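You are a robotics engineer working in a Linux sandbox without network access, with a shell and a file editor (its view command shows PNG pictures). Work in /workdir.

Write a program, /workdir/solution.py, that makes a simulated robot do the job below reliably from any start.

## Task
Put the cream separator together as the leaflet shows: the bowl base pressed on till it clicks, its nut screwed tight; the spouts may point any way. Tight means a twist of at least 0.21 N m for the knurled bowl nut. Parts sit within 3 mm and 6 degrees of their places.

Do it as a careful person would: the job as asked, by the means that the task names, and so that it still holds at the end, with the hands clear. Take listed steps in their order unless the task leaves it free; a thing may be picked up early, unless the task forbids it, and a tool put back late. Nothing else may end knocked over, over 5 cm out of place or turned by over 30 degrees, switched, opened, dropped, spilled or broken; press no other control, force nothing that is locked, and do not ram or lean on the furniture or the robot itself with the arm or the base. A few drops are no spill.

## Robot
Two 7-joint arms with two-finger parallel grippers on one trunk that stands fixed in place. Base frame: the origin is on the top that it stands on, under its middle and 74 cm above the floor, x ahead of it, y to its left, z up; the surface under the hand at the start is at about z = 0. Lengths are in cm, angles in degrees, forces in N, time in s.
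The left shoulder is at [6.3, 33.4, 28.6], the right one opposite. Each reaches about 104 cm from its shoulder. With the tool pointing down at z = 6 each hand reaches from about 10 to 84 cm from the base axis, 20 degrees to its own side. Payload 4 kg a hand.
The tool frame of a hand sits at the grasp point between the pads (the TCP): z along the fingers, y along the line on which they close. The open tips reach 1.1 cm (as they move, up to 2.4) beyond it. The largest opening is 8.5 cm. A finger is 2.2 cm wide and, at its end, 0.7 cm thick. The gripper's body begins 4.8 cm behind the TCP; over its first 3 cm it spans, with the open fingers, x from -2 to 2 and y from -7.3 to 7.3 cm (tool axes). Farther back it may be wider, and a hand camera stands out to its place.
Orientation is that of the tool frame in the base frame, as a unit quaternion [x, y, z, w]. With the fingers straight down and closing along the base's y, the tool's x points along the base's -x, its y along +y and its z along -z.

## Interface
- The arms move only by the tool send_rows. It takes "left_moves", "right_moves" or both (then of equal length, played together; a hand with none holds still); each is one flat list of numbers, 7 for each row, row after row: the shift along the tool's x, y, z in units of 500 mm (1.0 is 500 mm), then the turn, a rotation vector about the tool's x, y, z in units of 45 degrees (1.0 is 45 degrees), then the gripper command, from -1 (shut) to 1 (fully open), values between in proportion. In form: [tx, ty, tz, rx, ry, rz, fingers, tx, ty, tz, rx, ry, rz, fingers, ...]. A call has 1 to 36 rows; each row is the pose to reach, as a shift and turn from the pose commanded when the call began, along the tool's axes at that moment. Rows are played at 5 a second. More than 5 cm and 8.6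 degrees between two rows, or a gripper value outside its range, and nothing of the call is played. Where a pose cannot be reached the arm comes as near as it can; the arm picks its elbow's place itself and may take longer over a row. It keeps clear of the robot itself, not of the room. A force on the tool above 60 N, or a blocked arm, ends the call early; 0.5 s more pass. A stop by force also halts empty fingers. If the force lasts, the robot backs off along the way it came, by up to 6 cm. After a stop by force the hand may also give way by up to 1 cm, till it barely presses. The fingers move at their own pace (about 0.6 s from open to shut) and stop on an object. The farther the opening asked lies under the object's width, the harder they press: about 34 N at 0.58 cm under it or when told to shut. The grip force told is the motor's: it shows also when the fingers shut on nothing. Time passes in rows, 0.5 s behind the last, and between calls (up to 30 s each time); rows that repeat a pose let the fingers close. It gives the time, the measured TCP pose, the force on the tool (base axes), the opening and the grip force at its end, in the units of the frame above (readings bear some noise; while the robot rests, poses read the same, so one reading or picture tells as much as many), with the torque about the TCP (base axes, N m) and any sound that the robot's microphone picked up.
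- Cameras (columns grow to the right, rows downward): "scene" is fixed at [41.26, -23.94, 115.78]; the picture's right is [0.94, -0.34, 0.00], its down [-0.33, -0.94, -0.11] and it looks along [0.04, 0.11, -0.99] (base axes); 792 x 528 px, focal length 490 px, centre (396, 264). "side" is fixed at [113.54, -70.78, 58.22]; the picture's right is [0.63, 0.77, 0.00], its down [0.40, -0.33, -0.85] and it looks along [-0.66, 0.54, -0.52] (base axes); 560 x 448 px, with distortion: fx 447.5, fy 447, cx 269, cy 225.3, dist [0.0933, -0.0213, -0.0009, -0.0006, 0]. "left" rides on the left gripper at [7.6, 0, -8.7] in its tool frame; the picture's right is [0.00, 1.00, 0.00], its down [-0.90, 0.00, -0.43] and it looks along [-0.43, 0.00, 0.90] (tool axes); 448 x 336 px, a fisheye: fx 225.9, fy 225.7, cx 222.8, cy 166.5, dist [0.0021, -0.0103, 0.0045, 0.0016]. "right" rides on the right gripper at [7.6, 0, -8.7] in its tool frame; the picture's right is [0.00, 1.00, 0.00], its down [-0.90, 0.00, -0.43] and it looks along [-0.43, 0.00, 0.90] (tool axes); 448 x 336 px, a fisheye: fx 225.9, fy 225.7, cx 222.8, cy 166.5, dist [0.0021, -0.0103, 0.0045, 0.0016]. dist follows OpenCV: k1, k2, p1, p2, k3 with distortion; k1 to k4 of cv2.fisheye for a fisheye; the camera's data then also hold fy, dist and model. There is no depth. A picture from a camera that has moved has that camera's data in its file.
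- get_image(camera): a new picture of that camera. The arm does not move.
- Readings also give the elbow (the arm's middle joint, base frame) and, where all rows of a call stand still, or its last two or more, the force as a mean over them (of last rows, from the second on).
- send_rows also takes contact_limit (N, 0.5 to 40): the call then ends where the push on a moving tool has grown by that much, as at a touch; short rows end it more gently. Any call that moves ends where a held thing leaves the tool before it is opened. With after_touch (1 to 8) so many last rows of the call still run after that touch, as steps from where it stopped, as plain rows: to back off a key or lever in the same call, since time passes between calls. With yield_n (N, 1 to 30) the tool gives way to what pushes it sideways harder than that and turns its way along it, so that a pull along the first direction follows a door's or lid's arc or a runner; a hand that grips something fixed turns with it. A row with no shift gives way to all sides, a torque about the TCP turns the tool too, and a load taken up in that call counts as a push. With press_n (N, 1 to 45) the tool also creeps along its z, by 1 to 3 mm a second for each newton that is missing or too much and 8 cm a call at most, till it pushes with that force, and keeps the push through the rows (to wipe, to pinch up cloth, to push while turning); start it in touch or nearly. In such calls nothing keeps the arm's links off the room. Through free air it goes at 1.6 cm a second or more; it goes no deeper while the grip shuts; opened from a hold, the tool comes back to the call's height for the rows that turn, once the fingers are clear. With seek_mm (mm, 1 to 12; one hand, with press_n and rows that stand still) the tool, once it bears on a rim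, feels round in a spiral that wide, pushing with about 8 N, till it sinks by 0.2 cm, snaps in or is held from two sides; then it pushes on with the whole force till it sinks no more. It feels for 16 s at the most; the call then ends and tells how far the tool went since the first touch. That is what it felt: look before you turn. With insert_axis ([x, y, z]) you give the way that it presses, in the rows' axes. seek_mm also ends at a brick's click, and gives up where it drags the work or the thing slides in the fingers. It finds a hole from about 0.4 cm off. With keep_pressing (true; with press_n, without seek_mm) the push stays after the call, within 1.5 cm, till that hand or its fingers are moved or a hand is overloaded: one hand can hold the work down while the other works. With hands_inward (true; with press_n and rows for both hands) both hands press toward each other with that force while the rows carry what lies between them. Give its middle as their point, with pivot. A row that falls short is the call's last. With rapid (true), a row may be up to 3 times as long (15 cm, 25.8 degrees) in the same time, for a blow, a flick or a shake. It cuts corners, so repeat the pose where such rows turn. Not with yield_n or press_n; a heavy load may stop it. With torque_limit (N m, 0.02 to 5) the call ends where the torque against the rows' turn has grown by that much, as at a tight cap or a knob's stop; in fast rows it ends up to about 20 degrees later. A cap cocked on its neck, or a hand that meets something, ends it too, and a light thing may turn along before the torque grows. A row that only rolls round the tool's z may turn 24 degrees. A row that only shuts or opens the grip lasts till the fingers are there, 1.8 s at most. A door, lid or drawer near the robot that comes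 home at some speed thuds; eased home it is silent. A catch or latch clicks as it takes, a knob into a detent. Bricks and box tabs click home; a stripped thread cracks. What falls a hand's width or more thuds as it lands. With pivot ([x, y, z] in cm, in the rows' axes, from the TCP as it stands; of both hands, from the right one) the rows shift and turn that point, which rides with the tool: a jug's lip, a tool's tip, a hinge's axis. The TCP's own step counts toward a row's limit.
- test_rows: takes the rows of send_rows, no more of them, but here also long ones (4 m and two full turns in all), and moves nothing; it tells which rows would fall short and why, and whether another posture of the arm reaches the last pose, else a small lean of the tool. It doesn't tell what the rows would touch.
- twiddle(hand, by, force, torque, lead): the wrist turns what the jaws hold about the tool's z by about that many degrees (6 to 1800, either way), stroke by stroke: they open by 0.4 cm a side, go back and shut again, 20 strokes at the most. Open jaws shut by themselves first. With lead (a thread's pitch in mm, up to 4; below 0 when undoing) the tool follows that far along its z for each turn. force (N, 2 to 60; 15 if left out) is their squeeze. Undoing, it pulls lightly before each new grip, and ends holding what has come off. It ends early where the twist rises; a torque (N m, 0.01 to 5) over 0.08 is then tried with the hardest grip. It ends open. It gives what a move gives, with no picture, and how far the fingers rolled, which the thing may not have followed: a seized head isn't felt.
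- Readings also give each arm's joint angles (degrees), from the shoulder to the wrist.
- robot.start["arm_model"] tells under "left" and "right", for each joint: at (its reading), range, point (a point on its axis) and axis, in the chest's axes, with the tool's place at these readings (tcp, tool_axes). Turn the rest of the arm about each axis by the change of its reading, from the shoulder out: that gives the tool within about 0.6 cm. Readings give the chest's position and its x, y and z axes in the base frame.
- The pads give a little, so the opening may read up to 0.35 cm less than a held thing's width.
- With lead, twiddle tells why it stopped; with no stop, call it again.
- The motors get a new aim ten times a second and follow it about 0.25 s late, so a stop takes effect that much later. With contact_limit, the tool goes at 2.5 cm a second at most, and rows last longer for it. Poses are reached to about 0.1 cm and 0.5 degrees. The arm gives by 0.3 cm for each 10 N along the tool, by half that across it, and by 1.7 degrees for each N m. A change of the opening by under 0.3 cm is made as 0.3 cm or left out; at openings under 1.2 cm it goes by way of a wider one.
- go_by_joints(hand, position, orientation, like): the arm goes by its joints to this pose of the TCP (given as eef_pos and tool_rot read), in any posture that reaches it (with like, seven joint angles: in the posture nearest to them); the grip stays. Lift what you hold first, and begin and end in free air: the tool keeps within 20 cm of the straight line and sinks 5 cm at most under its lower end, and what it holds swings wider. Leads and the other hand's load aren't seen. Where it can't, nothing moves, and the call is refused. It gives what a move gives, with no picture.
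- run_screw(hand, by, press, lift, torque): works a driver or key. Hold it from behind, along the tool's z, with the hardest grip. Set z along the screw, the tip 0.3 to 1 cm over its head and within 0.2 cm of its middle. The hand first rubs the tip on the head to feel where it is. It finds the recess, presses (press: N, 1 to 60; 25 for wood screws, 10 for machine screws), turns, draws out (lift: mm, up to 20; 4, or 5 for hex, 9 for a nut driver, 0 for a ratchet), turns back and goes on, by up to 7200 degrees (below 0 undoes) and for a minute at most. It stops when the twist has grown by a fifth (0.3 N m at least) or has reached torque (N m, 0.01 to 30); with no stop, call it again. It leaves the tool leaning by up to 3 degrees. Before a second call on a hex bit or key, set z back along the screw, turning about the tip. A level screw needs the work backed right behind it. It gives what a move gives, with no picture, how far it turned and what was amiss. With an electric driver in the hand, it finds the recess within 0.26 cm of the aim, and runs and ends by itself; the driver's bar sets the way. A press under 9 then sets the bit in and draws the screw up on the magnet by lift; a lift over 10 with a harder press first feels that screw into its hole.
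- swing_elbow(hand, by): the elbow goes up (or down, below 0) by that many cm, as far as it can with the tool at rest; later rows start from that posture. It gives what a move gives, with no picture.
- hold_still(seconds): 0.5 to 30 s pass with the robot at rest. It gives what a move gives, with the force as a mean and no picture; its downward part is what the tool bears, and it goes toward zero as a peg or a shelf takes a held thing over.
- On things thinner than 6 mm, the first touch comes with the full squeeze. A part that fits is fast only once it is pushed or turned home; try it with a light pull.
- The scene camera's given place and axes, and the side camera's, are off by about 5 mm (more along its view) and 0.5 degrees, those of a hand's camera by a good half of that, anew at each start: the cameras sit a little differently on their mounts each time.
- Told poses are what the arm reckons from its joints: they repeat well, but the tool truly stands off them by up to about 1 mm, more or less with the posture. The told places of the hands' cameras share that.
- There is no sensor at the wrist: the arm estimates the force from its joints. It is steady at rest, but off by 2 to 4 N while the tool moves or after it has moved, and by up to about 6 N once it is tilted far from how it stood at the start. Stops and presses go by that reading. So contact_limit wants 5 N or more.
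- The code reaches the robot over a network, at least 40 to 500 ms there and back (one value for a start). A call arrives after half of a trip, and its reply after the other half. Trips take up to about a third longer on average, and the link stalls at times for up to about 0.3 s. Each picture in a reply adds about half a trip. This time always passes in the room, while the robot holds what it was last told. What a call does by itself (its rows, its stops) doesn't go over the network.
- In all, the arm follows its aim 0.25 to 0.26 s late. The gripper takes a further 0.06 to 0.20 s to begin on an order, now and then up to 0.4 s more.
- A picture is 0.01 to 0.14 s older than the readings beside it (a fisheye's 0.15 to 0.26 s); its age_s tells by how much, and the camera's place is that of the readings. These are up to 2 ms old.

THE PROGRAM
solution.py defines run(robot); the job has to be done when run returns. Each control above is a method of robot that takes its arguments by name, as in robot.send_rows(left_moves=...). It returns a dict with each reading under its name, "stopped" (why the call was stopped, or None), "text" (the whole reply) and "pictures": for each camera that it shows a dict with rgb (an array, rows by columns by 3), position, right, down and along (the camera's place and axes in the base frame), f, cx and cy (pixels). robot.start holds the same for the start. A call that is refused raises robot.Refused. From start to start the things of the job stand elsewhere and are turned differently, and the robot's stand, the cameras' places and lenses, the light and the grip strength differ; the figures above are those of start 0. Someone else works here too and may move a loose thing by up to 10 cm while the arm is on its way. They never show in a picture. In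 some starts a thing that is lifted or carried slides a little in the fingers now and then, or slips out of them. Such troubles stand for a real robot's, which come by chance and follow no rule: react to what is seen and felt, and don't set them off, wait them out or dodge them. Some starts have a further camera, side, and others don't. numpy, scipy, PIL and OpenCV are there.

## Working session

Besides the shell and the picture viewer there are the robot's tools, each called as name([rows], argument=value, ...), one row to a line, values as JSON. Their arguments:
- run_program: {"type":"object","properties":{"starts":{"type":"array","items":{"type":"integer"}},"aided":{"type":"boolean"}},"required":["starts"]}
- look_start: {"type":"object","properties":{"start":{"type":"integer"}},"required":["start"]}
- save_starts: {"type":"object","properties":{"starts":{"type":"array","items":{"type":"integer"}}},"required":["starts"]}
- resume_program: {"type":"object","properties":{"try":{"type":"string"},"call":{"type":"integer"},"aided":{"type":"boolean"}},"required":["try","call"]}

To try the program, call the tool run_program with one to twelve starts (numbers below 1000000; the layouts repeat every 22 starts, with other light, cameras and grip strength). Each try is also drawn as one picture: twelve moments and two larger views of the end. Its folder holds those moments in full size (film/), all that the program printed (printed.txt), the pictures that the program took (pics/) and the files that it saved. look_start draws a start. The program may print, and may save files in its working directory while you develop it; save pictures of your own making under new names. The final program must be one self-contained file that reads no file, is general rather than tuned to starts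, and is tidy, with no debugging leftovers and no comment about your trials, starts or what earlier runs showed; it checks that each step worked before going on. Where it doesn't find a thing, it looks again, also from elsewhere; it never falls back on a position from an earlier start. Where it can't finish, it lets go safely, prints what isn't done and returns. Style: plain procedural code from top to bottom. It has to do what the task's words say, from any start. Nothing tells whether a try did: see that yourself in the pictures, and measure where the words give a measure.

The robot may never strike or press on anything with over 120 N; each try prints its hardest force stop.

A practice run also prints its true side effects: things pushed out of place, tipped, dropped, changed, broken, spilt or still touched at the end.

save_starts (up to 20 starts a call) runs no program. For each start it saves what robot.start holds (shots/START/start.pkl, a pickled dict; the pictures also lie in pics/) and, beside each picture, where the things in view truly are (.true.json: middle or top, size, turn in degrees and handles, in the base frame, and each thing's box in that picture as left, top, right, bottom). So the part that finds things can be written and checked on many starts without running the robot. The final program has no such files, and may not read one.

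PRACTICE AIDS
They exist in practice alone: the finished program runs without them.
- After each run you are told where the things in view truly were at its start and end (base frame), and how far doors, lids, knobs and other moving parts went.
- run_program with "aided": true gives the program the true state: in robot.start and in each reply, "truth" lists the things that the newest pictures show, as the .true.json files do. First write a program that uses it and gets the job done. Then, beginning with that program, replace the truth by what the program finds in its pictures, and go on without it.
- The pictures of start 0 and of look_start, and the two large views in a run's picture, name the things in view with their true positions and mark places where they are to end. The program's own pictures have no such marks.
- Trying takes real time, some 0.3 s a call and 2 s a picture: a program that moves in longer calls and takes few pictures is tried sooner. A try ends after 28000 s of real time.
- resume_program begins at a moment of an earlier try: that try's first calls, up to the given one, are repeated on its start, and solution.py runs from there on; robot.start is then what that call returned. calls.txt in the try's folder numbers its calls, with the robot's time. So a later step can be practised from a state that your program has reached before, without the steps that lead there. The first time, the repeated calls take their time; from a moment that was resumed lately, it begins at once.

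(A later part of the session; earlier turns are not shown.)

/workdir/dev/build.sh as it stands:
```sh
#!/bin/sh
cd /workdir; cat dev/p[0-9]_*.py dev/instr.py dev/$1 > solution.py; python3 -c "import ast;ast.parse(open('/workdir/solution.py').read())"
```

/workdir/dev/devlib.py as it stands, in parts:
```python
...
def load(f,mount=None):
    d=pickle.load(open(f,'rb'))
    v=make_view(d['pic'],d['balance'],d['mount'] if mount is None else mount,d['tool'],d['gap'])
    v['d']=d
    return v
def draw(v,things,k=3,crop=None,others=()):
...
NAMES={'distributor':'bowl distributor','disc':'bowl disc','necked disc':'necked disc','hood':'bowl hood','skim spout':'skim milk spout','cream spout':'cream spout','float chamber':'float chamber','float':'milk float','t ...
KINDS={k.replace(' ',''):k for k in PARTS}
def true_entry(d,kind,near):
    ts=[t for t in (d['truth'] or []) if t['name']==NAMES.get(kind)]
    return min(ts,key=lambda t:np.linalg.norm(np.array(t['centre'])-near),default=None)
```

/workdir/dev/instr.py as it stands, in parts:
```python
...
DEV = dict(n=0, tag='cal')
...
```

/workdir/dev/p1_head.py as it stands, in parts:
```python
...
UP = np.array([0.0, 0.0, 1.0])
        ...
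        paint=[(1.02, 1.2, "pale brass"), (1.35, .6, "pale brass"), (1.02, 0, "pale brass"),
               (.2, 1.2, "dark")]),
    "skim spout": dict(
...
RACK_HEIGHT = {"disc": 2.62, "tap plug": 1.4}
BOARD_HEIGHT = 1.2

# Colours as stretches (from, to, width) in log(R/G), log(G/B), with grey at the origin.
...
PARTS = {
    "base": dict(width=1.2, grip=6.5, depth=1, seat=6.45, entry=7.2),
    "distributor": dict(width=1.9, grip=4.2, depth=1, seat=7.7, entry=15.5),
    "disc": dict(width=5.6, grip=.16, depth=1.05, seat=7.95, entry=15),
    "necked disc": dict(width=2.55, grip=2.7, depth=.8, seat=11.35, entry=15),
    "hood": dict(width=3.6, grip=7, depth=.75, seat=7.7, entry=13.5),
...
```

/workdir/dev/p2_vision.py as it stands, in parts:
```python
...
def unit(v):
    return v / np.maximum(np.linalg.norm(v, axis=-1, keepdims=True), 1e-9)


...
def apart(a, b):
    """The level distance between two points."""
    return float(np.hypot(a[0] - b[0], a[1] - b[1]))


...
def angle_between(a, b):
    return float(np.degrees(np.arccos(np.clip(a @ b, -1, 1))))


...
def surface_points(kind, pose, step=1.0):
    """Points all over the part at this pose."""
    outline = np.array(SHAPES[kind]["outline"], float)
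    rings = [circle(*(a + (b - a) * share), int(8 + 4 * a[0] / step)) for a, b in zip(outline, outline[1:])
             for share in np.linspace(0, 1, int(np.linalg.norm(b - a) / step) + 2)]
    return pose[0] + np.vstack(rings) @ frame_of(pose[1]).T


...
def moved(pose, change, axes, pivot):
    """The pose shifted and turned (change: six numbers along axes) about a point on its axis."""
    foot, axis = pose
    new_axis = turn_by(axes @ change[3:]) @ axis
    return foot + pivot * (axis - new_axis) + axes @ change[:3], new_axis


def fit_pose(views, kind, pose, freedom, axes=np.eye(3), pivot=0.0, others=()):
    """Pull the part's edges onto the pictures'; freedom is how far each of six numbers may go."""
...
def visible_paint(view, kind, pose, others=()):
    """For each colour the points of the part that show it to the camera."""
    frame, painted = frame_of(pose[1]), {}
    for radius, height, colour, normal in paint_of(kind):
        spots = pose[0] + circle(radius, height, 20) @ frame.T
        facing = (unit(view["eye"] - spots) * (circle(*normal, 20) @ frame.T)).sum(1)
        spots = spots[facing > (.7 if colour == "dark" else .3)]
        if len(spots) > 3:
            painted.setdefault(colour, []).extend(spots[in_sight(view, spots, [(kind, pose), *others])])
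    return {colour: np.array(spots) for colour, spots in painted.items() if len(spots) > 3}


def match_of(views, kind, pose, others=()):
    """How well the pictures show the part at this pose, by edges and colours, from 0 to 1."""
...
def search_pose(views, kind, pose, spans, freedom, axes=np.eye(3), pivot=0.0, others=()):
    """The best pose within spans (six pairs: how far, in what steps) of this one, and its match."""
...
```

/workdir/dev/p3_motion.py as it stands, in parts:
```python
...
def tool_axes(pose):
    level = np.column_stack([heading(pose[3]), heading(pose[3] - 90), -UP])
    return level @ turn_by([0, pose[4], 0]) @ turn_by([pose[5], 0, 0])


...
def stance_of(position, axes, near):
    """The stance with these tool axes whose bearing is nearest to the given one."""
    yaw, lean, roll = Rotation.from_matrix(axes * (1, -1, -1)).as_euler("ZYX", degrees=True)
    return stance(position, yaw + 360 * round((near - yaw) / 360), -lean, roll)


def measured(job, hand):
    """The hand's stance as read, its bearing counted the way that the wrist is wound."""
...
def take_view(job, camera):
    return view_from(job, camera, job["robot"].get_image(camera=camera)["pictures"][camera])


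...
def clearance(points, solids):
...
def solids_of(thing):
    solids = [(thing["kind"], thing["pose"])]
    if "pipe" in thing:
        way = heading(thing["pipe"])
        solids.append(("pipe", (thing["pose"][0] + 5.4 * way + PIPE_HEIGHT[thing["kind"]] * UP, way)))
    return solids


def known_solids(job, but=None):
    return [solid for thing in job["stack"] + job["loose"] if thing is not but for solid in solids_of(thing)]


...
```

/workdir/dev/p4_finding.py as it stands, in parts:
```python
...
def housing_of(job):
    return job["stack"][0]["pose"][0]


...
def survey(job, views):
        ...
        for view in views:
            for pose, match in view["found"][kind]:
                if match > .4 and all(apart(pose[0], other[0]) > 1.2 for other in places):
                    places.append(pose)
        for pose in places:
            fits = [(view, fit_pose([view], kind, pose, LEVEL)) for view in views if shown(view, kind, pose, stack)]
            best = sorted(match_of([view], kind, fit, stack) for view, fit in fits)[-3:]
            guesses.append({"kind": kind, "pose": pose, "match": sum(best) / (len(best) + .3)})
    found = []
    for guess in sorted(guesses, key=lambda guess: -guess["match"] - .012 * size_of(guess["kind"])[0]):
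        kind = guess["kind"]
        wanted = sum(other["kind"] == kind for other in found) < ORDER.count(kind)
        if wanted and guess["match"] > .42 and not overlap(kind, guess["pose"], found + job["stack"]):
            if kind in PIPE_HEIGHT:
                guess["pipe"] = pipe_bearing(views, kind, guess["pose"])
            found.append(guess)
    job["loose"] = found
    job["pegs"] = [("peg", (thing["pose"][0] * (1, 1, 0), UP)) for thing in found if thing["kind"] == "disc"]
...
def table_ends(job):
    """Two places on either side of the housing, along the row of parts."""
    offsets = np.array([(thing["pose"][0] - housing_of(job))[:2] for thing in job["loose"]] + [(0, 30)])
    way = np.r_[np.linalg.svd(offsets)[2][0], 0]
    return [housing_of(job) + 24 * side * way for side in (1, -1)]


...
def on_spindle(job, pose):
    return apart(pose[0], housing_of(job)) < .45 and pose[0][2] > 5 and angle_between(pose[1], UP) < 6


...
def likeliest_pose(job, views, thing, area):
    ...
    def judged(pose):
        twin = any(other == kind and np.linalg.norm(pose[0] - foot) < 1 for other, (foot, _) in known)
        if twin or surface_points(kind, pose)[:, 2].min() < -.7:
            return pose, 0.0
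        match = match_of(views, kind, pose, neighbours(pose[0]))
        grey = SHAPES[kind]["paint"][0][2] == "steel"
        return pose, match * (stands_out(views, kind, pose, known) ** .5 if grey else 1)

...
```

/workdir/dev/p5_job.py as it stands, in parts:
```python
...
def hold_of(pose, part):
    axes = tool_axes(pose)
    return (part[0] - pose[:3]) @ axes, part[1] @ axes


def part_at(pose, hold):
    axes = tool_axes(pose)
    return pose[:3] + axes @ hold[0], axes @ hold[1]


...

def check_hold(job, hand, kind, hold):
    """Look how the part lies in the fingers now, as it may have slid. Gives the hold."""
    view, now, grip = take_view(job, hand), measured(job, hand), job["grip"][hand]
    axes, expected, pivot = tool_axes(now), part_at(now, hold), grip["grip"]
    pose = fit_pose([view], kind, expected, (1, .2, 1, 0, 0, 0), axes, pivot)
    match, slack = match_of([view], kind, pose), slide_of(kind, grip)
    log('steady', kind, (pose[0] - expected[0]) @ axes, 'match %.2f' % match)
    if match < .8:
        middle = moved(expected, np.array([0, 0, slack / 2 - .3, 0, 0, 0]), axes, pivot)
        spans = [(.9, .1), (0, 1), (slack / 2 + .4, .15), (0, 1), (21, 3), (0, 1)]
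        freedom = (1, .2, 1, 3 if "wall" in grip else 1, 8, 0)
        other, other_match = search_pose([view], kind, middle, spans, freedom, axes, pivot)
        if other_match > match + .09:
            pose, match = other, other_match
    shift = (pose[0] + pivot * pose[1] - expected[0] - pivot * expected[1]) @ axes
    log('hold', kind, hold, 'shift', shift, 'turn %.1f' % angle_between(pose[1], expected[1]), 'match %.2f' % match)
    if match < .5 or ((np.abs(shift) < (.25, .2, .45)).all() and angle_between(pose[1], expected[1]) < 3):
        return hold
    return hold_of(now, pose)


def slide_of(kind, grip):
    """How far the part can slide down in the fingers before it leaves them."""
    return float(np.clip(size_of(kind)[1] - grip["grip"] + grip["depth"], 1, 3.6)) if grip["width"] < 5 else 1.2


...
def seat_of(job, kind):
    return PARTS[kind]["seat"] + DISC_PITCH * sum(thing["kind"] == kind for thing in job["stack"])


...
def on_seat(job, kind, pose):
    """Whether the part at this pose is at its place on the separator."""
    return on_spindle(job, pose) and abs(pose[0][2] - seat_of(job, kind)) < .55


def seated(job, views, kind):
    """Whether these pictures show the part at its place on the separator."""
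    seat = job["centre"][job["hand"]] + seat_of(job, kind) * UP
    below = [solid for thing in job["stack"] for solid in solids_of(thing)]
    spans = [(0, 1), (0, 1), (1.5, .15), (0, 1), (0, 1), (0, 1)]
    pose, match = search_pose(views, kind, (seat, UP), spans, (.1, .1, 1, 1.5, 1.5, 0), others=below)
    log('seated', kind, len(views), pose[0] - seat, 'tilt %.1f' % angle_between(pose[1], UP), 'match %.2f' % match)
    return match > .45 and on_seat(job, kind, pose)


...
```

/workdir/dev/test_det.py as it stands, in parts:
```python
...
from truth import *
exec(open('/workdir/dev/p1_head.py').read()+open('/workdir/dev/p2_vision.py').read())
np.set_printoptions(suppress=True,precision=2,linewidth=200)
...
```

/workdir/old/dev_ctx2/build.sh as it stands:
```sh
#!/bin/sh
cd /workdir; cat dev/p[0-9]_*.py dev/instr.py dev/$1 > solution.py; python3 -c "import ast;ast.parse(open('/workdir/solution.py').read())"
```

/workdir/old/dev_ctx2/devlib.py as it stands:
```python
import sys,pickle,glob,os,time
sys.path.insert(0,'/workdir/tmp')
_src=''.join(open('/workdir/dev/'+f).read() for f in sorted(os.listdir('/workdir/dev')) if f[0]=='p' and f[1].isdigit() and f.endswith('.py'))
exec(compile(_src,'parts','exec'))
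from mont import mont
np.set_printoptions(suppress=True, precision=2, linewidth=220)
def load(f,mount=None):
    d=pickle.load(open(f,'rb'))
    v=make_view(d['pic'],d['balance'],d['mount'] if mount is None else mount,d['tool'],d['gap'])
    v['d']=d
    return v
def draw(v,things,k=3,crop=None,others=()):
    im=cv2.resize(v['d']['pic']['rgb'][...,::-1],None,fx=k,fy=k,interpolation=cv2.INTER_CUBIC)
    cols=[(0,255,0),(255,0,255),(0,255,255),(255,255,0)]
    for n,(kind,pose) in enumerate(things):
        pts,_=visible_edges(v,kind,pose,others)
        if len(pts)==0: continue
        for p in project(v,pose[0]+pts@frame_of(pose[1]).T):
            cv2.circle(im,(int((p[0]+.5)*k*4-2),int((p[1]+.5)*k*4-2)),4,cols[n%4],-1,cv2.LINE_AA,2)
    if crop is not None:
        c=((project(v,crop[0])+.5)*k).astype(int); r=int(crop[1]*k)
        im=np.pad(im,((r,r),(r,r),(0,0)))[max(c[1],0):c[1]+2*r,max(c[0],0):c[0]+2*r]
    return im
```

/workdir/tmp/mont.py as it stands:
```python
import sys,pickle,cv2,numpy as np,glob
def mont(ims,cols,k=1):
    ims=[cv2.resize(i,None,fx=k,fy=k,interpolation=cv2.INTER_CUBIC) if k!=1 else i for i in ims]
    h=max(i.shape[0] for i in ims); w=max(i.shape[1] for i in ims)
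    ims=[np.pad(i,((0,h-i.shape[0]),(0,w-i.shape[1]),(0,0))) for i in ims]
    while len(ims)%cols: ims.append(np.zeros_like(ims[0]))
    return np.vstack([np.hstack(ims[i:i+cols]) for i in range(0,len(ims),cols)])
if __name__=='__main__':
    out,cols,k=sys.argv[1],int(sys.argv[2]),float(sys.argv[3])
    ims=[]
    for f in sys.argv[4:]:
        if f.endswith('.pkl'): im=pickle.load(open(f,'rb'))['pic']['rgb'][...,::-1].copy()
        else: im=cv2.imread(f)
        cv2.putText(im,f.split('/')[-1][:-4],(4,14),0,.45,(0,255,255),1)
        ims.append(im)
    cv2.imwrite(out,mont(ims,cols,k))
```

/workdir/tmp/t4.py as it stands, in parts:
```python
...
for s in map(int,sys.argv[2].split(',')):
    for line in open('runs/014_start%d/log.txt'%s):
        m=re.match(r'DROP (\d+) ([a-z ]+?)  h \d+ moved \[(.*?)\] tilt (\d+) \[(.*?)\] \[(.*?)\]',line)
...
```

View /workdir/tmp/m.png

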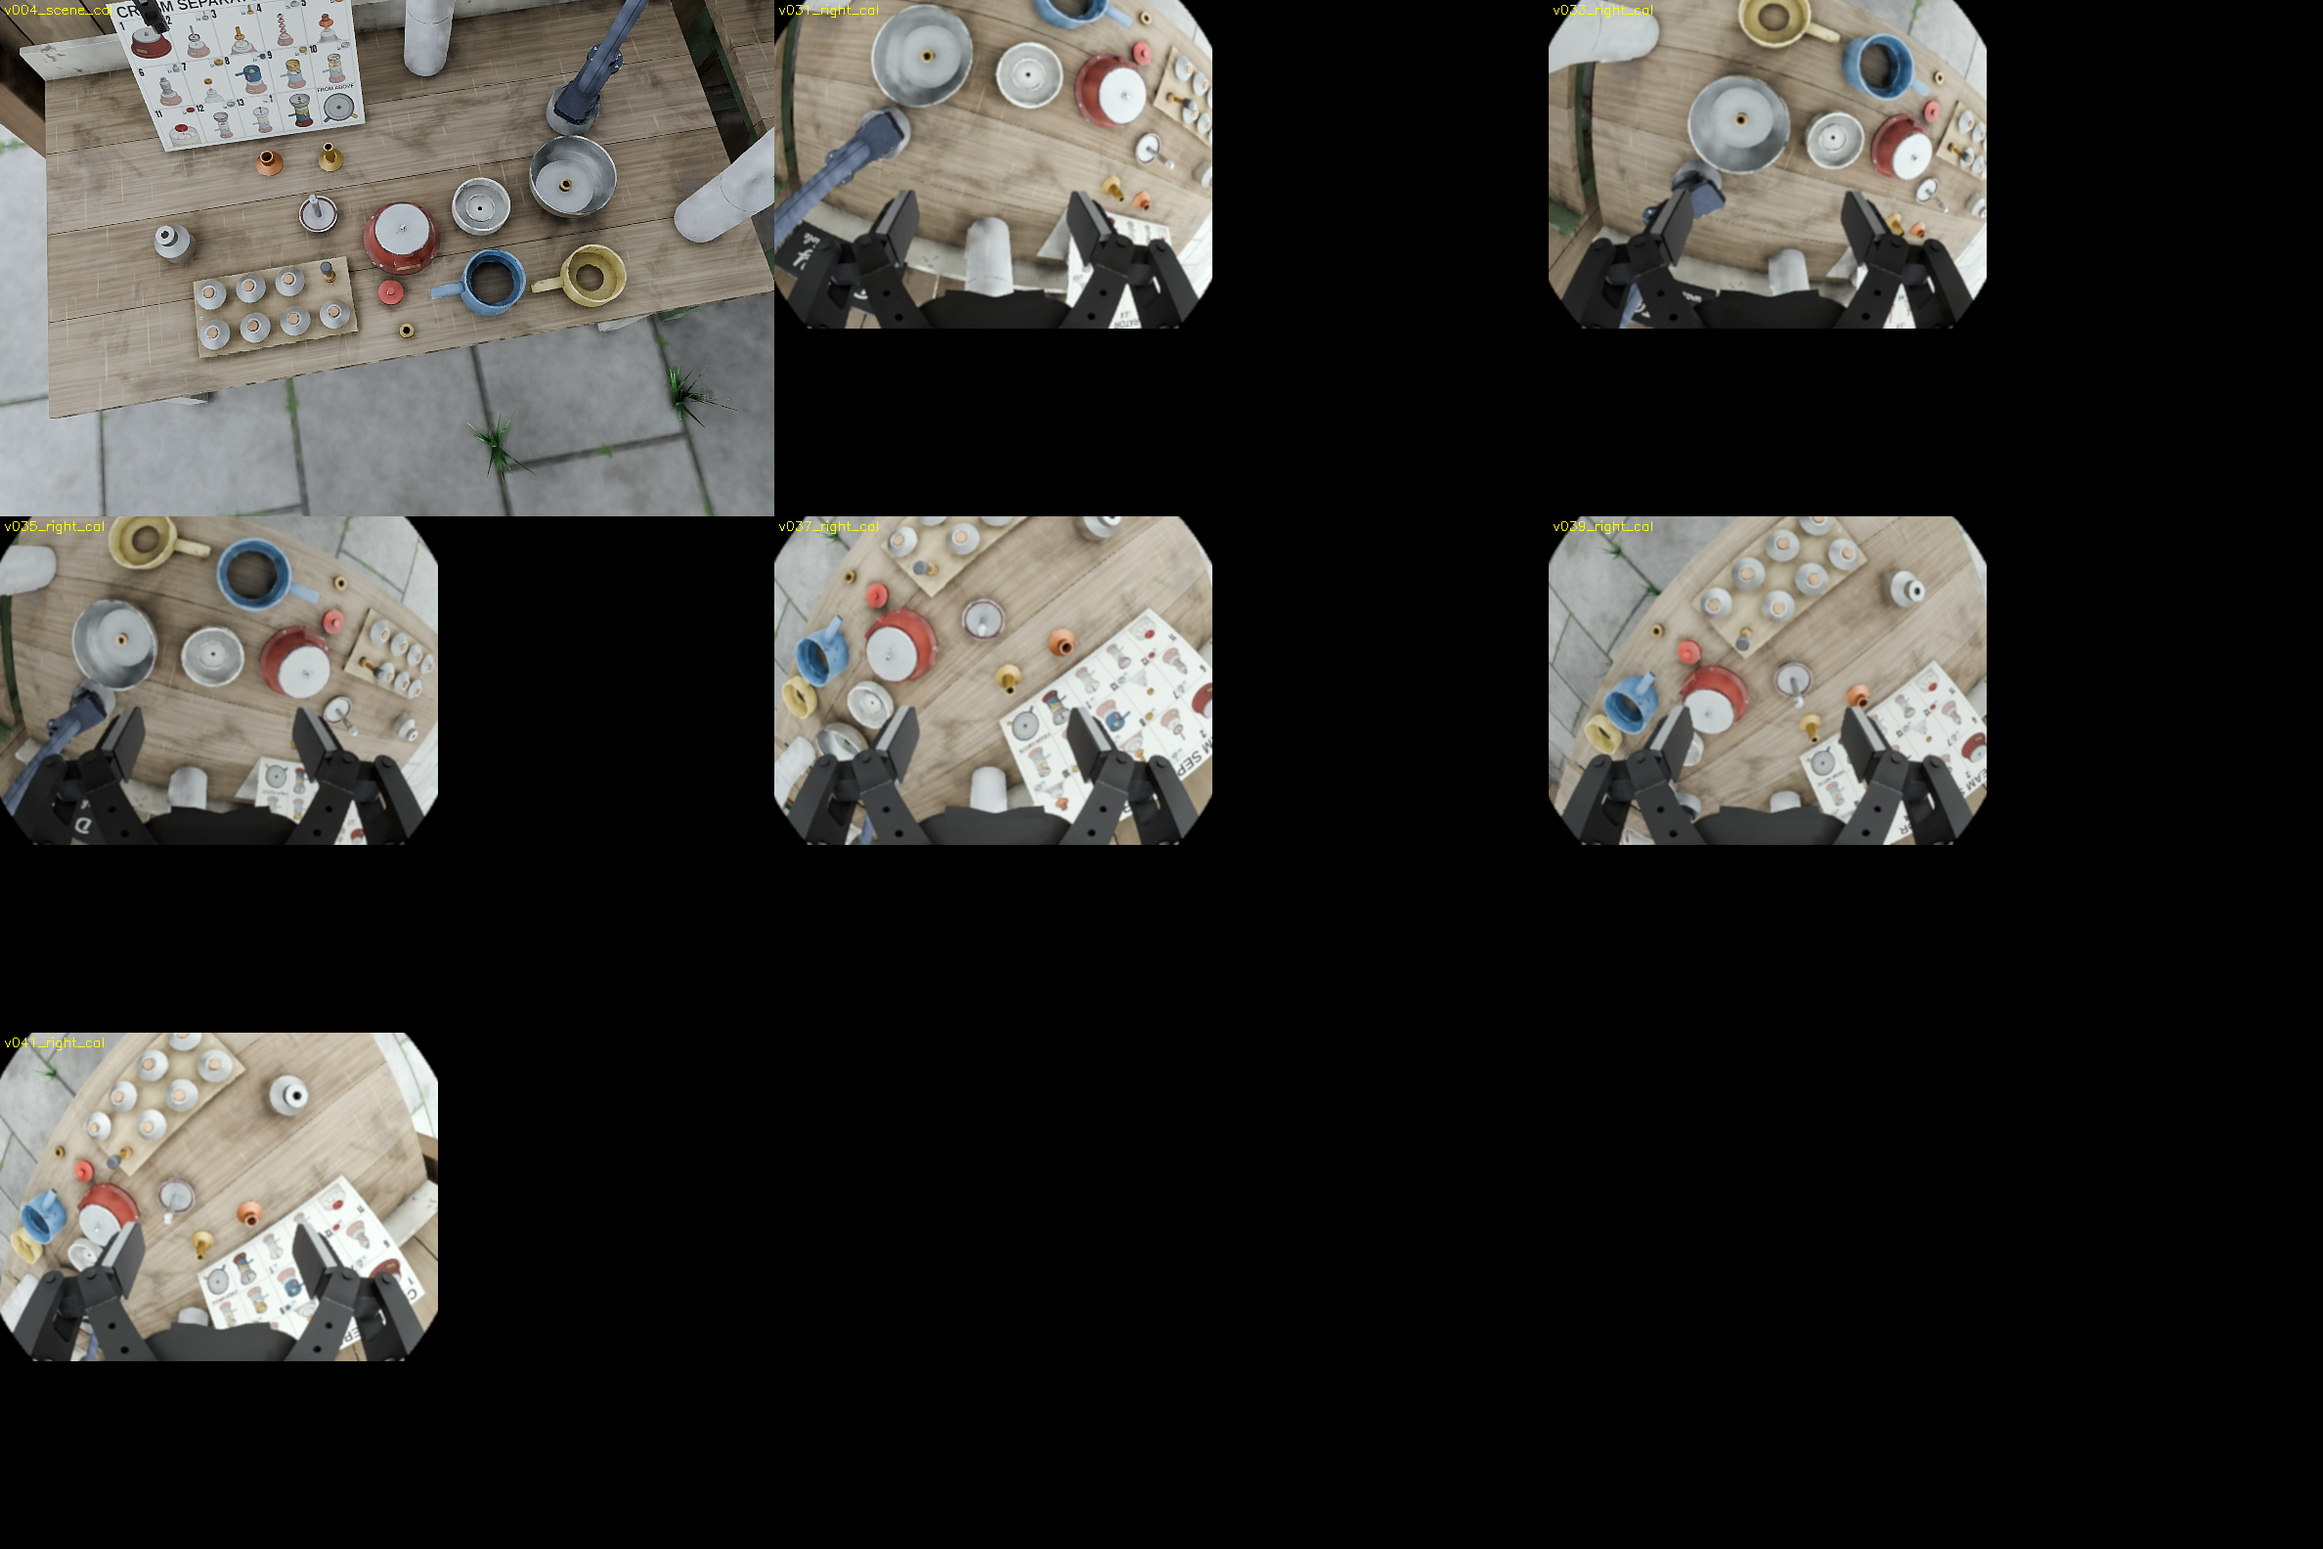

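```bash
cd /workdir; cat > tmp/t8.py <<'E'
exec(open('/workdir/dev/devlib.py').read())
for r in sorted(glob.glob('/workdir/runs/0*')):
    vs=sorted(glob.glob(r+'/v*.pkl')); prev=None
    for f in vs:
        kind=KINDS.get(f.split('_')[-1][:-4])
        if kind not in NAMES: continue
        d=pickle.load(open(f,'rb'))
        if d.get('gap') is None or not d.get('truth'): prev=None; continue
        held=abs(d['gap']-PARTS[kind]['width'])<.45
        e=true_entry(d,kind,d['tool'][0])
        if not held or not e: prev=None; continue
        rel=(np.array(e['centre'])-d['tool'][0])@d['tool'][1]
        if prev is not None and prev[0]==kind:
            tr=rel-prev[1]
            if np.abs(tr).max()>.25 or e['tilt']>2: print(r[-11:],f.split('/')[-1],'change',tr,'tilt',e['tilt'],'gravity',-UP@d['tool'][1],'gap',prev[2],d['gap'], 'z',d['tool'][0][2])
        prev=kind,rel,d['gap']
E
python3 tmp/t8.py
```

```text
/011_start3 v240_right_neckeddisc.pkl change [-0.01 -0.08 -0.11] tilt 8 gravity [-0.14  0.01  0.99] gap 2.68 2.68 z 14.73
013_start11 v156_right_floatchamber.pkl change [-0.   -0.07  0.41] tilt 0 gravity [0. 0. 1.] gap 0.4 0.4 z 22.29
013_start12 v174_left_floatchamber.pkl change [ 0.05 -0.   -0.05] tilt 3 gravity [-0.01 -0.01  1.  ] gap 0.53 0.53 z 20.35
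013_start15 v053_left_hood.pkl change [-0.03  0.02  0.72] tilt 1 gravity [-0. -0.  1.] gap 3.49 3.52 z 26.57
/013_start2 v138_right_skimspout.pkl change [-0.32 -0.17  0.16] tilt 0 gravity [-0.  0.  1.] gap 0.53 0.45 z 13.57
/015_start6 v110_right_disc.pkl change [ 0.02  0.03 -0.06] tilt 6 gravity [-0.1  -0.02  1.  ] gap 5.52 5.52 z 12.18
/015_start6 v178_right_disc.pkl change [-0.07 -0.02  0.04] tilt 6 gravity [-0.11 -0.01  0.99] gap 5.56 5.56 z 12.17
/015_start6 v276_right_disc.pkl change [-0.04 -0.02  0.01] tilt 6 gravity [-0.11 -0.01  0.99] gap 5.44 5.44 z 12.17
/015_start6 v322_right_disc.pkl change [ 0.04  0.   -0.06] tilt 5 gravity [-0.09 -0.01  1.  ] gap 5.44 5.44 z 12.17
/015_start6 v368_right_disc.pkl change [ 0.01 -0.09 -0.05] tilt 5 gravity [-0.09 -0.01  1.  ] gap 5.44 5.44 z 12.17
/015_start6 v414_right_disc.pkl change [-0.01 -0.03  0.04] tilt 6 gravity [-0.11 -0.02  0.99] gap 5.4 5.4 z 12.18
/015_start6 v545_right_neckeddisc.pkl change [-0.06 -0.02 -0.01] tilt 6 gravity [-0.13 -0.    0.99] gap 2.69 2.69 z 15.71
/015_start7 v106_right_disc.pkl change [-0.02  0.06 -0.04] tilt 3 gravity [0. 0. 1.] gap 5.4 5.4 z 19.99
/015_start7 v233_right_disc.pkl change [-0.01  0.09  0.02] tilt 4 gravity [-0.06 -0.01  1.  ] gap 5.47 5.47 z 12.12
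017_start11 v098_right_disc.pkl change [ 0.05 -0.03  0.36] tilt 2 gravity [0.   0.01 1.  ] gap 5.48 5.44 z 19.94
/017_start2 v141_right_disc.pkl change [ 0.08 -0.13 -0.23] tilt 9 gravity [0.01 0.   1.  ] gap 5.49 5.35 z 19.9
/017_start3 v140_left_disc.pkl change [ 0.02 -0.01 -0.03] tilt 4 gravity [ 0. -0.  1.] gap 5.52 5.52 z 19.89
/017_start4 v203_right_disc.pkl change [-0.05 -0.03  0.2 ] tilt 4 gravity [0.01 0.   1.  ] gap 5.47 5.4 z 19.87
```

```bash
cd /workdir; cat > tmp/t9.py <<'E'
exec(open('/workdir/dev/devlib.py').read())
ims=[]
for r,n in (('017_start2',141),('017_start3',140),('017_start4',203),('017_start11',98),('017_start3',246),('017_start1',292)):
    h=pickle.load(open(f'/workdir/runs/{r}/h{n:03d}.pkl','rb')); v=load(f'/workdir/runs/{r}/'+h['view']); kind=h['kind']
    t,R=v['tool']; exp=(t+R@h['hold'][0],R@h['hold'][1]); pose=exp
    for _ in range(4): pose=fit_pose([v],kind,pose,(1,1,1,10,10,0),R,h['grip']['grip'])
    print(r,n,kind,(pose[0]-exp[0])@R,pose[1]@R,'%.2f %.2f'%(match_of([v],kind,exp),match_of([v],kind,pose)))
    ims.append(draw(v,[(kind,exp),(kind,pose)],4,(exp[0]+exp[1]*.8,70)))
cv2.imwrite('/workdir/tmp/m.png',mont(ims,3))
E
python3 tmp/t9.py
```

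```text
017_start2 141 disc [-0.47 -0.11  0.61] [ 0. -0. -1.] 0.53 0.65
017_start3 140 disc [-0.02  0.1  -0.  ] [-0.01 -0.06 -1.  ] 0.78 0.89
017_start4 203 disc [-0.06  0.07  0.18] [ 0.02 -0.07 -1.  ] 0.61 0.92
017_start11 98 disc [-0.09  0.16  0.11] [-0.01 -0.06 -1.  ] 0.43 0.52
017_start3 246 necked disc [ 0.01  0.03 -0.04] [-0.01 -0.01 -1.  ] 0.68 0.68
017_start1 292 nut [ 0.03  0.05 -0.16] [ 0.08  0.01 -1.  ] 0.70 0.82
```

View /workdir/tmp/m.png

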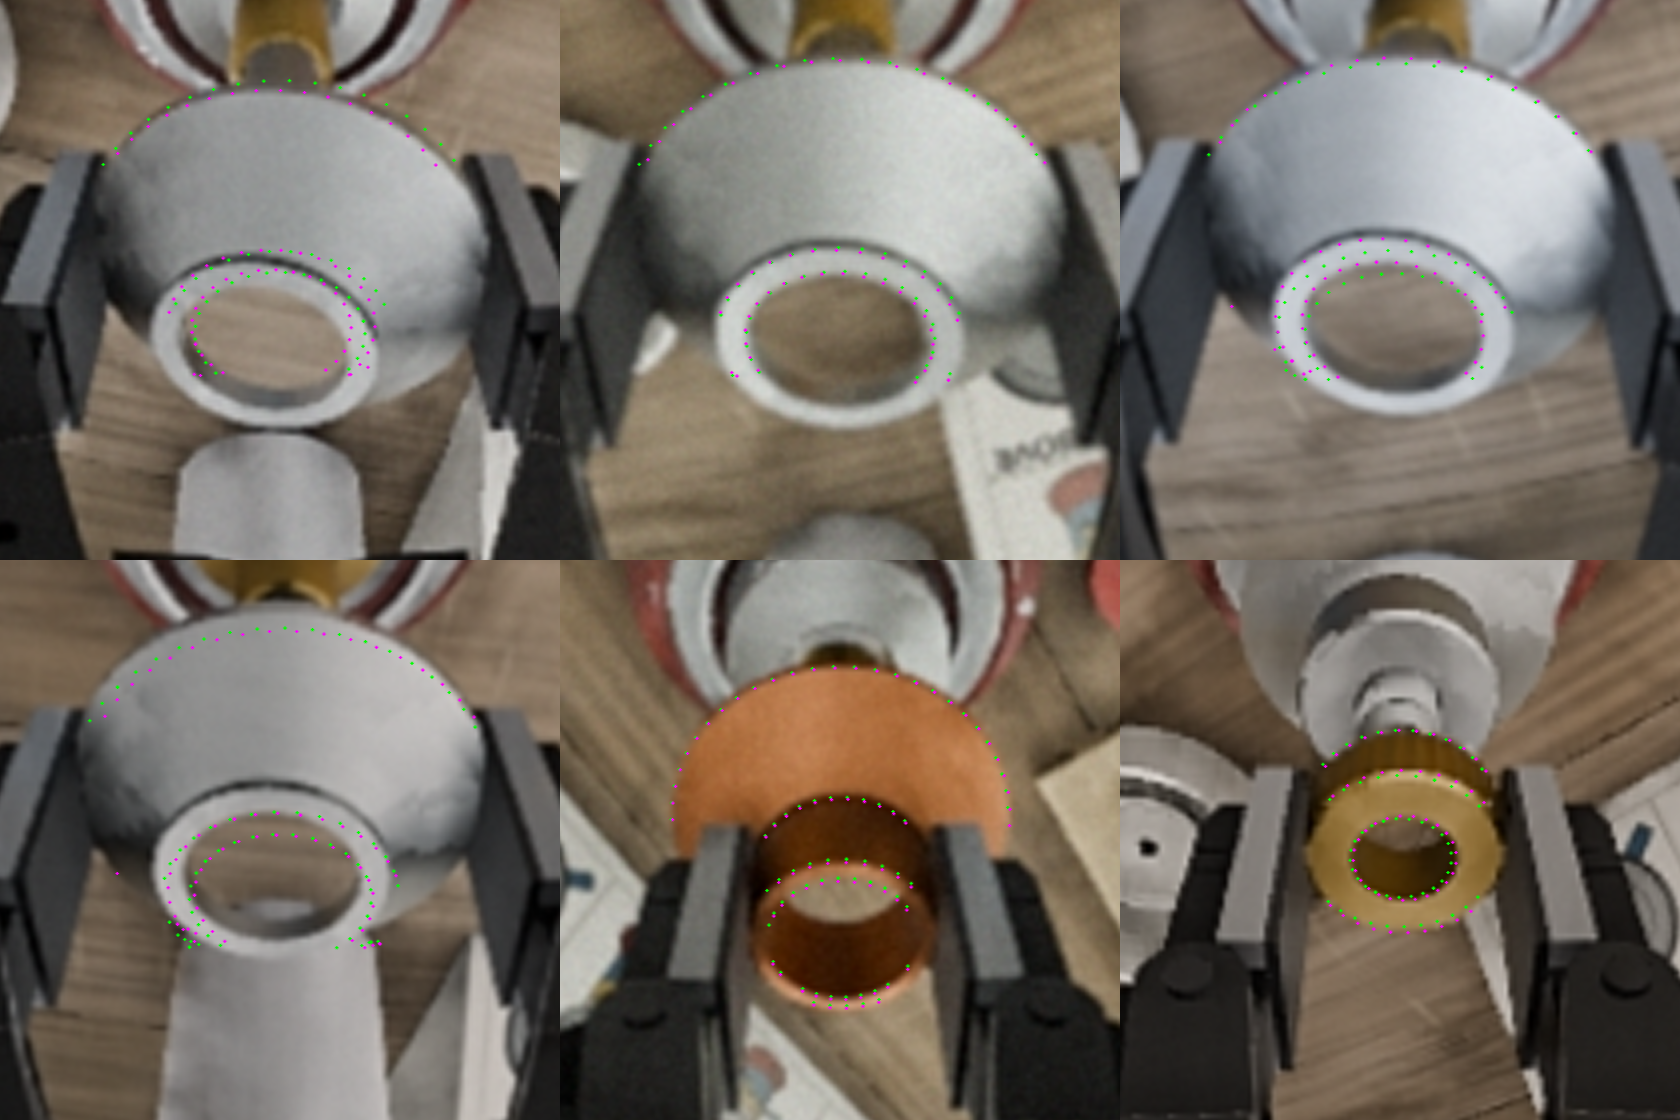

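```bash
cd /workdir; python3 - <<'E'
p5='dev/p5_job.py'
s=open(p5).read()
a=s.index('def check_hold('); b=s.index('def slide_of(')
s=s[:a]+'''def check_hold(job, hand, kind, hold):
    """Look how the part lies in the fingers now: it may have slid down or tipped. Gives the hold."""
    view, now, grip = take_view(job, hand), measured(job, hand), job["grip"][hand]
    axes, expected, pivot = tool_axes(now), part_at(now, hold), grip["grip"]
    slack, slant, rolls = slide_of(kind, grip), min(abs(hold[1][0]), .5), grip["width"] > 5 or "wall" in grip
    freedom, below = (.03 + slant / 2, .2, 1, 1.5 if rolls else .5, 1, 0), stack_solids(job)
    pose = fit_pose([view], kind, expected, freedom, axes, pivot, below)
    match = match_of([view], kind, pose, below)
    log('steady', kind, (pose[0] - expected[0]) @ axes, 'match %.2f' % match)
    if match < .8:
        middle = moved(expected, np.array([0, 0, slack / 2, 0, 0, 0]), axes, pivot)
        spans = [(slack * slant, .12), (0, 1), (slack / 2 + .2, .15), (12 * rolls, 3), (18, 3), (0, 1)]
        other, other_match = search_pose([view], kind, middle, spans, freedom, axes, pivot, below)
        if other_match > match + .07:
            pose, match = other, other_match
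    shift = (pose[0] + pivot * pose[1] - expected[0] - pivot * expected[1]) @ axes
    log('hold', kind, hold, 'shift', shift, 'turn %.1f' % angle_between(pose[1], expected[1]), 'match %.2f' % match)
    if match < .5 or ((np.abs(shift) < (.25, .2, .3)).all() and angle_between(pose[1], expected[1]) < 3):
        return hold
    return hold_of(now, pose)


'''+s[b:]
s=s.replace('''    below = [solid for thing in job["stack"] for solid in solids_of(thing)]
''','')
s=s.replace('(.1, .1, 1, 1.5, 1.5, 0), others=below)','(.1, .1, 1, 1.5, 1.5, 0), others=stack_solids(job))')
open(p5,'w').write(s)
p3='dev/p3_motion.py'
s=open(p3).read()
s=s.replace('''def known_solids(job, but=None):''','''def stack_solids(job):
    return [solid for thing in job["stack"] for solid in solids_of(thing)]


def known_solids(job, but=None):''')
open(p3,'w').write(s)
p1='dev/p1_head.py'
s=open(p1).read()
s=s.replace('(.2, 1.2, "dark")','(.2, .9, "dark")')
open(p1,'w').write(s)
E
cat > tmp/t10.py <<'E'
exec(open('/workdir/dev/devlib.py').read())
import re
L=[]
def log(*a): L.append(' '.join(map(str,a)))
def run_check(f,kind,hold,grip):
    v=load(f); t,R=v['tool']; now=stance_of(t,R,0)
    globals().update(take_view=lambda j,h:v, measured=lambda j,h:now)
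    new=check_hold(dict(grip={'x':grip},stack=v['d']['stack']),'x',kind,hold)
    return v['d'],new
stats={}
for r in sorted(glob.glob('/workdir/runs/01[5-9]_*')+glob.glob('/workdir/runs/02*')):
    vs=sorted(glob.glob(r+'/v*.pkl'))
    if not vs: continue
    lines=open(r+'/log.txt').read().split('\n')
    hold=None
    for i,f in enumerate(vs):
        kind=KINDS.get(f.split('_')[-1][:-4])
        if not kind: continue
        d=pickle.load(open(f,'rb'))
        if d['gap'] is None or abs(d['gap']-PARTS[kind]['width'])>.45: hold=None; continue
        n=int(f.split('/')[-1][1:4])
        if hold is None:
            g=d; hold='next'; continue
        if hold=='next':
            k=max(j for j,l in enumerate(lines) if l.startswith('  #') and int(l.split()[0][1:])<n)
            l=next((l for l in lines[k:k+6] if l.startswith('hold')),None)
            if l is None: hold=None; continue
            nums=[float(x) for x in re.findall(r'-?\d+\.\d*',l)[:6]]; hold=(np.array(nums[:3]),unit(np.array(nums[3:])))
        t0=time.process_time(); d,new=run_check(f,kind,hold,PARTS[kind]); t0=time.process_time()-t0
        a=true_entry(g,kind,g['tool'][0]); b=true_entry(d,kind,d['tool'][0])
        tr=(np.array(b['centre'])-d['tool'][0])@d['tool'][1]-(np.array(a['centre'])-g['tool'][0])@g['tool'][1] if a and b else np.zeros(3)
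        nums=[float(x) for x in re.findall(r'-?\d+\.\d*',L[-1][L[-1].index('shift'):])]
        stats.setdefault(kind,[]).append(nums)
        if np.abs(tr).max()>.22 or new is not hold: print(r[-11:],f.split('/')[-1],'true',tr,'tilt',b and b['tilt'],L[-1][L[-1].index('shift'):],'CHANGED' if new is not hold else '','%.1fs'%t0)
for k,v in stats.items():
    v=np.array(v); print(k,len(v),'median',np.median(v,0),'max',np.abs(v).max(0),'min match',v[:,-1].min())
E
python3 tmp/t10.py
```

```text
/015_start6 v553_right_neckeddisc.pkl true [-0.09 -0.05 -0.03] tilt 1 shift [-0.    0.05  0.1 ] turn 6.0 match 0.68 CHANGED 0.3s
/017_start0 v288_right_nut.pkl true [0. 0. 0.] tilt None shift [ 0.   -0.04 -0.13] turn 18.0 match 0.60 CHANGED 0.2s
/017_start1 v308_left_nut.pkl true [0. 0. 0.] tilt None shift [0.01 0.09 0.21] turn 6.1 match 0.76 CHANGED 0.2s
017_start11 v098_right_disc.pkl true [ 0.05 -0.03  0.36] tilt 2 shift [ 0.01 -0.03  0.3 ] turn 3.4 match 0.88 CHANGED 0.1s
/017_start2 v141_right_disc.pkl true [ 0.08 -0.13 -0.23] tilt 9 shift [ 0.   -0.01 -0.14] turn 7.4 match 0.86 CHANGED 0.2s
base 13 median [-0.01  0.    0.04  0.1   0.88] max [0.06 0.06 0.06 0.5  0.93] min match 0.83
distributor 12 median [ 0.    0.01 -0.04  0.45  0.69] max [0.02 0.08 0.11 1.   0.71] min match 0.63
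disc 111 median [-0.01  0.03 -0.02  0.5   0.88] max [0.04 0.11 0.3  7.4  0.95] min match 0.75
necked disc 15 median [ 0.    0.01 -0.04  0.3   0.69] max [0.01 0.09 0.17 6.   0.74] min match 0.55
hood 12 median [ 0.01  0.02 -0.01  0.3   0.85] max [0.05 0.13 0.16 0.8  0.89] min match 0.76
nut 15 median [0.   0.01 0.   0.3  0.61] max [ 0.02  0.09  0.21 18.    0.76] min match 0.45
skim spout 2 median [ 0.01 -0.1  -0.08  0.35  0.76] max [0.02 0.14 0.08 0.5  0.78] min match 0.74
cream spout 2 median [ 0.04 -0.07 -0.1   0.25  0.7 ] max [0.05 0.09 0.1  0.3  0.73] min match 0.67
float chamber 2 median [ 0.05 -0.07  0.04  0.45  0.81] max [0.07 0.07 0.11 0.7  0.84] min match 0.79
float 2 median [-0.02  0.03  0.06  0.1   0.64] max [0.02 0.07 0.1  0.2  0.66] min match 0.62
tank 2 median [ 0.   -0.04  0.03  1.5   0.58] max [0.01 0.09 0.15 2.5  0.59] min match 0.58
tap plug 2 median [-0.01  0.05 -0.01  0.4   0.76] max [0.01 0.07 0.03 0.4  0.76] min match 0.76
```

```bash
cd /workdir; python3 - <<'E'
def sub(f, a, b):
    s=open(f).read(); assert s.count(a)==1, (f, a, s.count(a)); open(f,'w').write(s.replace(a,b))
sub('dev/p1_head.py','(.2, .9, "dark")','(.2, 1.2, "dark")')
sub('dev/p2_vision.py','''        if len(spots) > 3:
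            painted''','''        # A hole shows dark only while the table closes it from below.
        if len(spots) > 3 and (colour != "dark" or pose[0][2] < 2):
            painted''')
E
python3 tmp/t10.py
cat > tmp/t11.py <<'E'
exec(open('/workdir/dev/devlib.py').read())
# re-evaluate seated checks
L=[]
def log(*a): L.append(' '.join(map(str,a)))
import re
stats={}
for r in sorted(glob.glob('/workdir/runs/'+(sys.argv[1] if len(sys.argv)>1 else '017')+'*')):
    lines=open(r+'/log.txt').read().split('\n'); n=0
    for l in lines:
        if l.startswith('  #'): n=int(l.split()[0][1:])
        m=re.match(r'seated (.*) 1 \[',l)
        if m:
            kind=m.group(1); f=glob.glob(r+'/v%03d_*'%(n+1))[0]; v=load(f); d=v['d']
            job=dict(stack=d['stack'],centre=d['centre'],hand=f.split('_')[-2])
            ok=seated(job,[v],kind); nums=[float(x) for x in re.findall(r'-?\d+\.\d*',L[-1])]
            stats.setdefault(kind,[]).append(nums)
            if not ok: print(f,L[-1])
for k,v in stats.items():
    v=np.array(v); print(k,len(v),'median',np.median(v,0),'max',np.abs(v).max(0),'min match',v[:,-1].min())
E
python3 tmp/t11.py
```

```text
/015_start6 v553_right_neckeddisc.pkl true [-0.09 -0.05 -0.03] tilt 1 shift [-0.    0.05  0.1 ] turn 6.0 match 0.68 CHANGED 0.3s
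/017_start1 v308_left_nut.pkl true [0. 0. 0.] tilt None shift [0.01 0.09 0.21] turn 6.1 match 0.81 CHANGED 0.2s
017_start11 v098_right_disc.pkl true [ 0.05 -0.03  0.36] tilt 2 shift [ 0.01 -0.03  0.3 ] turn 3.4 match 0.88 CHANGED 0.1s
/017_start2 v141_right_disc.pkl true [ 0.08 -0.13 -0.23] tilt 9 shift [ 0.   -0.01 -0.14] turn 7.4 match 0.86 CHANGED 0.2s
base 13 median [-0.01  0.    0.04  0.1   0.88] max [0.06 0.06 0.06 0.5  0.93] min match 0.83
distributor 12 median [ 0.    0.01 -0.04  0.45  0.66] max [0.02 0.08 0.11 1.   0.71] min match 0.59
disc 111 median [-0.01  0.03 -0.02  0.5   0.88] max [0.04 0.11 0.3  7.4  0.95] min match 0.75
necked disc 15 median [ 0.    0.01 -0.04  0.3   0.69] max [0.01 0.09 0.17 6.   0.74] min match 0.55
hood 12 median [ 0.01  0.02 -0.01  0.3   0.85] max [0.05 0.13 0.16 0.8  0.89] min match 0.81
nut 15 median [0.   0.01 0.   0.3  0.81] max [0.02 0.09 0.21 6.1  0.85] min match 0.74
skim spout 2 median [ 0.01 -0.1  -0.08  0.35  0.76] max [0.02 0.14 0.08 0.5  0.78] min match 0.74
cream spout 2 median [ 0.04 -0.07 -0.1   0.25  0.7 ] max [0.05 0.09 0.1  0.3  0.73] min match 0.67
float chamber 2 median [ 0.05 -0.07  0.04  0.45  0.81] max [0.07 0.07 0.11 0.7  0.84] min match 0.79
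float 2 median [-0.02  0.03  0.06  0.1   0.64] max [0.02 0.07 0.1  0.2  0.66] min match 0.62
tank 2 median [ 0.   -0.04  0.03  1.5   0.58] max [0.01 0.09 0.15 2.5  0.59] min match 0.58
tap plug 2 median [-0.01  0.05 -0.01  0.4   0.76] max [0.01 0.07 0.03 0.4  0.76] min match 0.76
/workdir/runs/017_start2/v151_right_disc.pkl seated disc 1 [-0.01  0.03  1.87] tilt 0.6 match 0.60
base 10 median [0.01 0.01 0.06 0.9  0.8 ] max [0.05 0.05 0.14 1.3  0.85] min match 0.78
distributor 10 median [ 0.01  0.   -0.04  0.55  0.62] max [0.07 0.05 0.13 1.   0.72] min match 0.54
disc 71 median [ 0.04  0.01 -0.01  0.4   0.8 ] max [0.1  0.1  1.87 1.1  0.88] min match 0.6
necked disc 10 median [ 0.04  0.02 -0.03  0.5   0.73] max [0.09 0.09 0.1  1.5  0.78] min match 0.55
hood 10 median [-0.03  0.07 -0.06  1.05  0.8 ] max [0.1  0.17 0.12 1.7  0.84] min match 0.77
nut 14 median [ 0.01 -0.01  0.04  1.    0.76] max [0.06 0.05 0.25 1.4  0.8 ] min match 0.67
skim spout 1 median [0.07 0.02 0.11 0.3  0.86] max [0.07 0.02 0.11 0.3  0.86] min match 0.86
cream spout 1 median [0.   0.09 0.   0.2  0.84] max [0.   0.09 0.   0.2  0.84] min match 0.84
float chamber 1 median [ 0.08  0.11 -0.05  0.2   0.82] max [0.08 0.11 0.05 0.2  0.82] min match 0.82
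float 1 median [-0.04  0.   -0.05  0.3   0.74] max [0.04 0.   0.05 0.3  0.74] min match 0.74
tank 1 median [0.05 0.01 0.04 0.7  0.71] max [0.05 0.01 0.04 0.7  0.71] min match 0.71
tap plug 1 median [-0.04 -0.02 -0.08  0.4   0.68] max [0.04 0.02 0.08 0.4  0.68] min match 0.68
```

```bash
cd /workdir; python3 - <<'E'
def sub(f, a, b):
    s=open(f).read(); assert s.count(a)==1, (f, a, s.count(a)); open(f,'w').write(s.replace(a,b))
p1,p4,p5='dev/p1_head.py','dev/p4_finding.py','dev/p5_job.py'
sub(p1,'BOARD_HEIGHT = 1.2\n','BOARD_HEIGHT, PEG_SPACING = 1.2, 7.55\n')
sub(p4,'''    found = []
    for guess in sorted(guesses''','''    racked = [guess["pose"][0] for guess in guesses if guess["kind"] == "disc" and guess["match"] > .5]
    for guess in guesses:
        if guess["kind"] == "disc" and all(abs(apart(guess["pose"][0], foot) - PEG_SPACING) > .7 for foot in racked):
            guess["match"] *= .7
    found = []
    for guess in sorted(guesses''')
sub(p4,'''    """Two places on either side of the housing, along the row of parts."""
    offsets = np.array([(thing["pose"][0] - housing_of(job))[:2] for thing in job["loose"]] + [(0, 30)])
    way = np.r_[np.linalg.svd(offsets)[2][0], 0]
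    return [housing_of(job) + 24 * side * way for side in (1, -1)]
''','''    """The middles of the two groups of parts, on either side of the housing."""
    offsets = [(thing["pose"][0] - housing_of(job)) * (1, 1, 0) for thing in job["loose"]]
    way = np.linalg.svd(offsets + [(0, 30, 0)])[2][0]
    groups = [[24 * side] + [offset for offset in offsets if offset @ side > 0] for side in (way, -way)]
    return [housing_of(job) + np.mean(group, 0) for group in groups]
''')
sub(p4,'''        twin = any(other == kind and np.linalg.norm(pose[0] - foot) < 1 for other, (foot, _) in known)
        if twin or surface_points(kind, pose)[:, 2].min() < -.7:
''','''        points = surface_points(kind, pose)
        twin = any(other == kind and np.linalg.norm(pose[0] - foot) < 1 for other, (foot, _) in known)
        borne = points[:, 2].min() < RACK_HEIGHT["disc"] + .5 or clearance(points, known + job["pegs"]) < 1
        if twin or not borne or points[:, 2].min() < -.7:
''')
sub(p5,'''    return on_spindle(job, pose) and abs(pose[0][2] - seat_of(job, kind)) < .55
''','''    return on_spindle(job, pose) and (-.3 if kind == "disc" else -.55) < pose[0][2] - seat_of(job, kind) < .55
''')
E
sh dev/build.sh e0.py
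```

```text
(no output)
```

```bash
cd /workdir; cat > dev/e6.py <<'E'

# forced drops (development only)
import os
START = int(os.getcwd().split('start')[-1]) if 'start' in os.getcwd() else 0
exec(open('/workdir/dev/plan.py').read())
PLAN = PLANS.get(START, {})
RNG = np.random.default_rng(START + PLAN.get('seed', 0))
class Dropper:
    def __init__(self, robot): self.__dict__['r'] = robot
    def __getattr__(self, name): return getattr(self.r, name)
    def send_rows(self, **k):
        key = next(n for n in k if n.endswith('_moves'))
        if DEV.get('armed') and len(k[key]) > 7 * 5:
            rows = np.array(k[key]).reshape(-1, 7); width = DEV.pop('armed')
            at = min(int(RNG.integers(*PLAN.get('rows', (1, 9)))), len(rows) - 3)
            rows = rows[:at + 3]; rows[at:, 6] = min(2 * (width + .9) / 8.5 - 1, 1)
            self.r.send_rows(**{key: rows.ravel().tolist()})
            r = self.r.send_rows(**{key: [0, 0, 0, 0, 0, 0, -1] * 4}); DEV['n'] += 1
            r['stopped'] = 'the held thing left the tool'
            log('FORCED DROP', DEV['tag'], 'row', at)
            return r
        return self.r.send_rows(**k)
_carry = carry
def carry(job, hand, thing, hold, target):
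    if thing['kind'] in PLAN.get('drop', ()) and not thing.get('dropped'):
        thing['dropped'] = True; DEV['armed'] = job['grip'][hand]['width']
    return _carry(job, hand, thing, hold, target)
_fit2 = fit_part
def fit_part(job, kind):
    if PLAN.get('stop') == kind: return False
    before = list(job['loose'])
    ok = _fit2(job, kind)
    if not ok and kind in PLAN.get('drop', ()):
        log('LOST', kind); job['loose'] = [t for t in job['loose'] if not t.get('dropped')]
        return kind in ('disc', 'float', 'tap plug')
    return ok
_run2 = run
def run(robot): _run2(Dropper(robot))
E
cat > dev/plan.py <<'E'
DISC = dict(drop=['disc'], stop='necked disc')
REST = dict(drop=['base','distributor','necked disc','hood','nut','skim spout','cream spout','float chamber','float','tank','tap plug'])
PLANS = {18: DISC, 19: DISC, 20: REST, 21: REST, 17: DISC}
E
sh dev/build.sh e6.py
```

```text
(no output)
```

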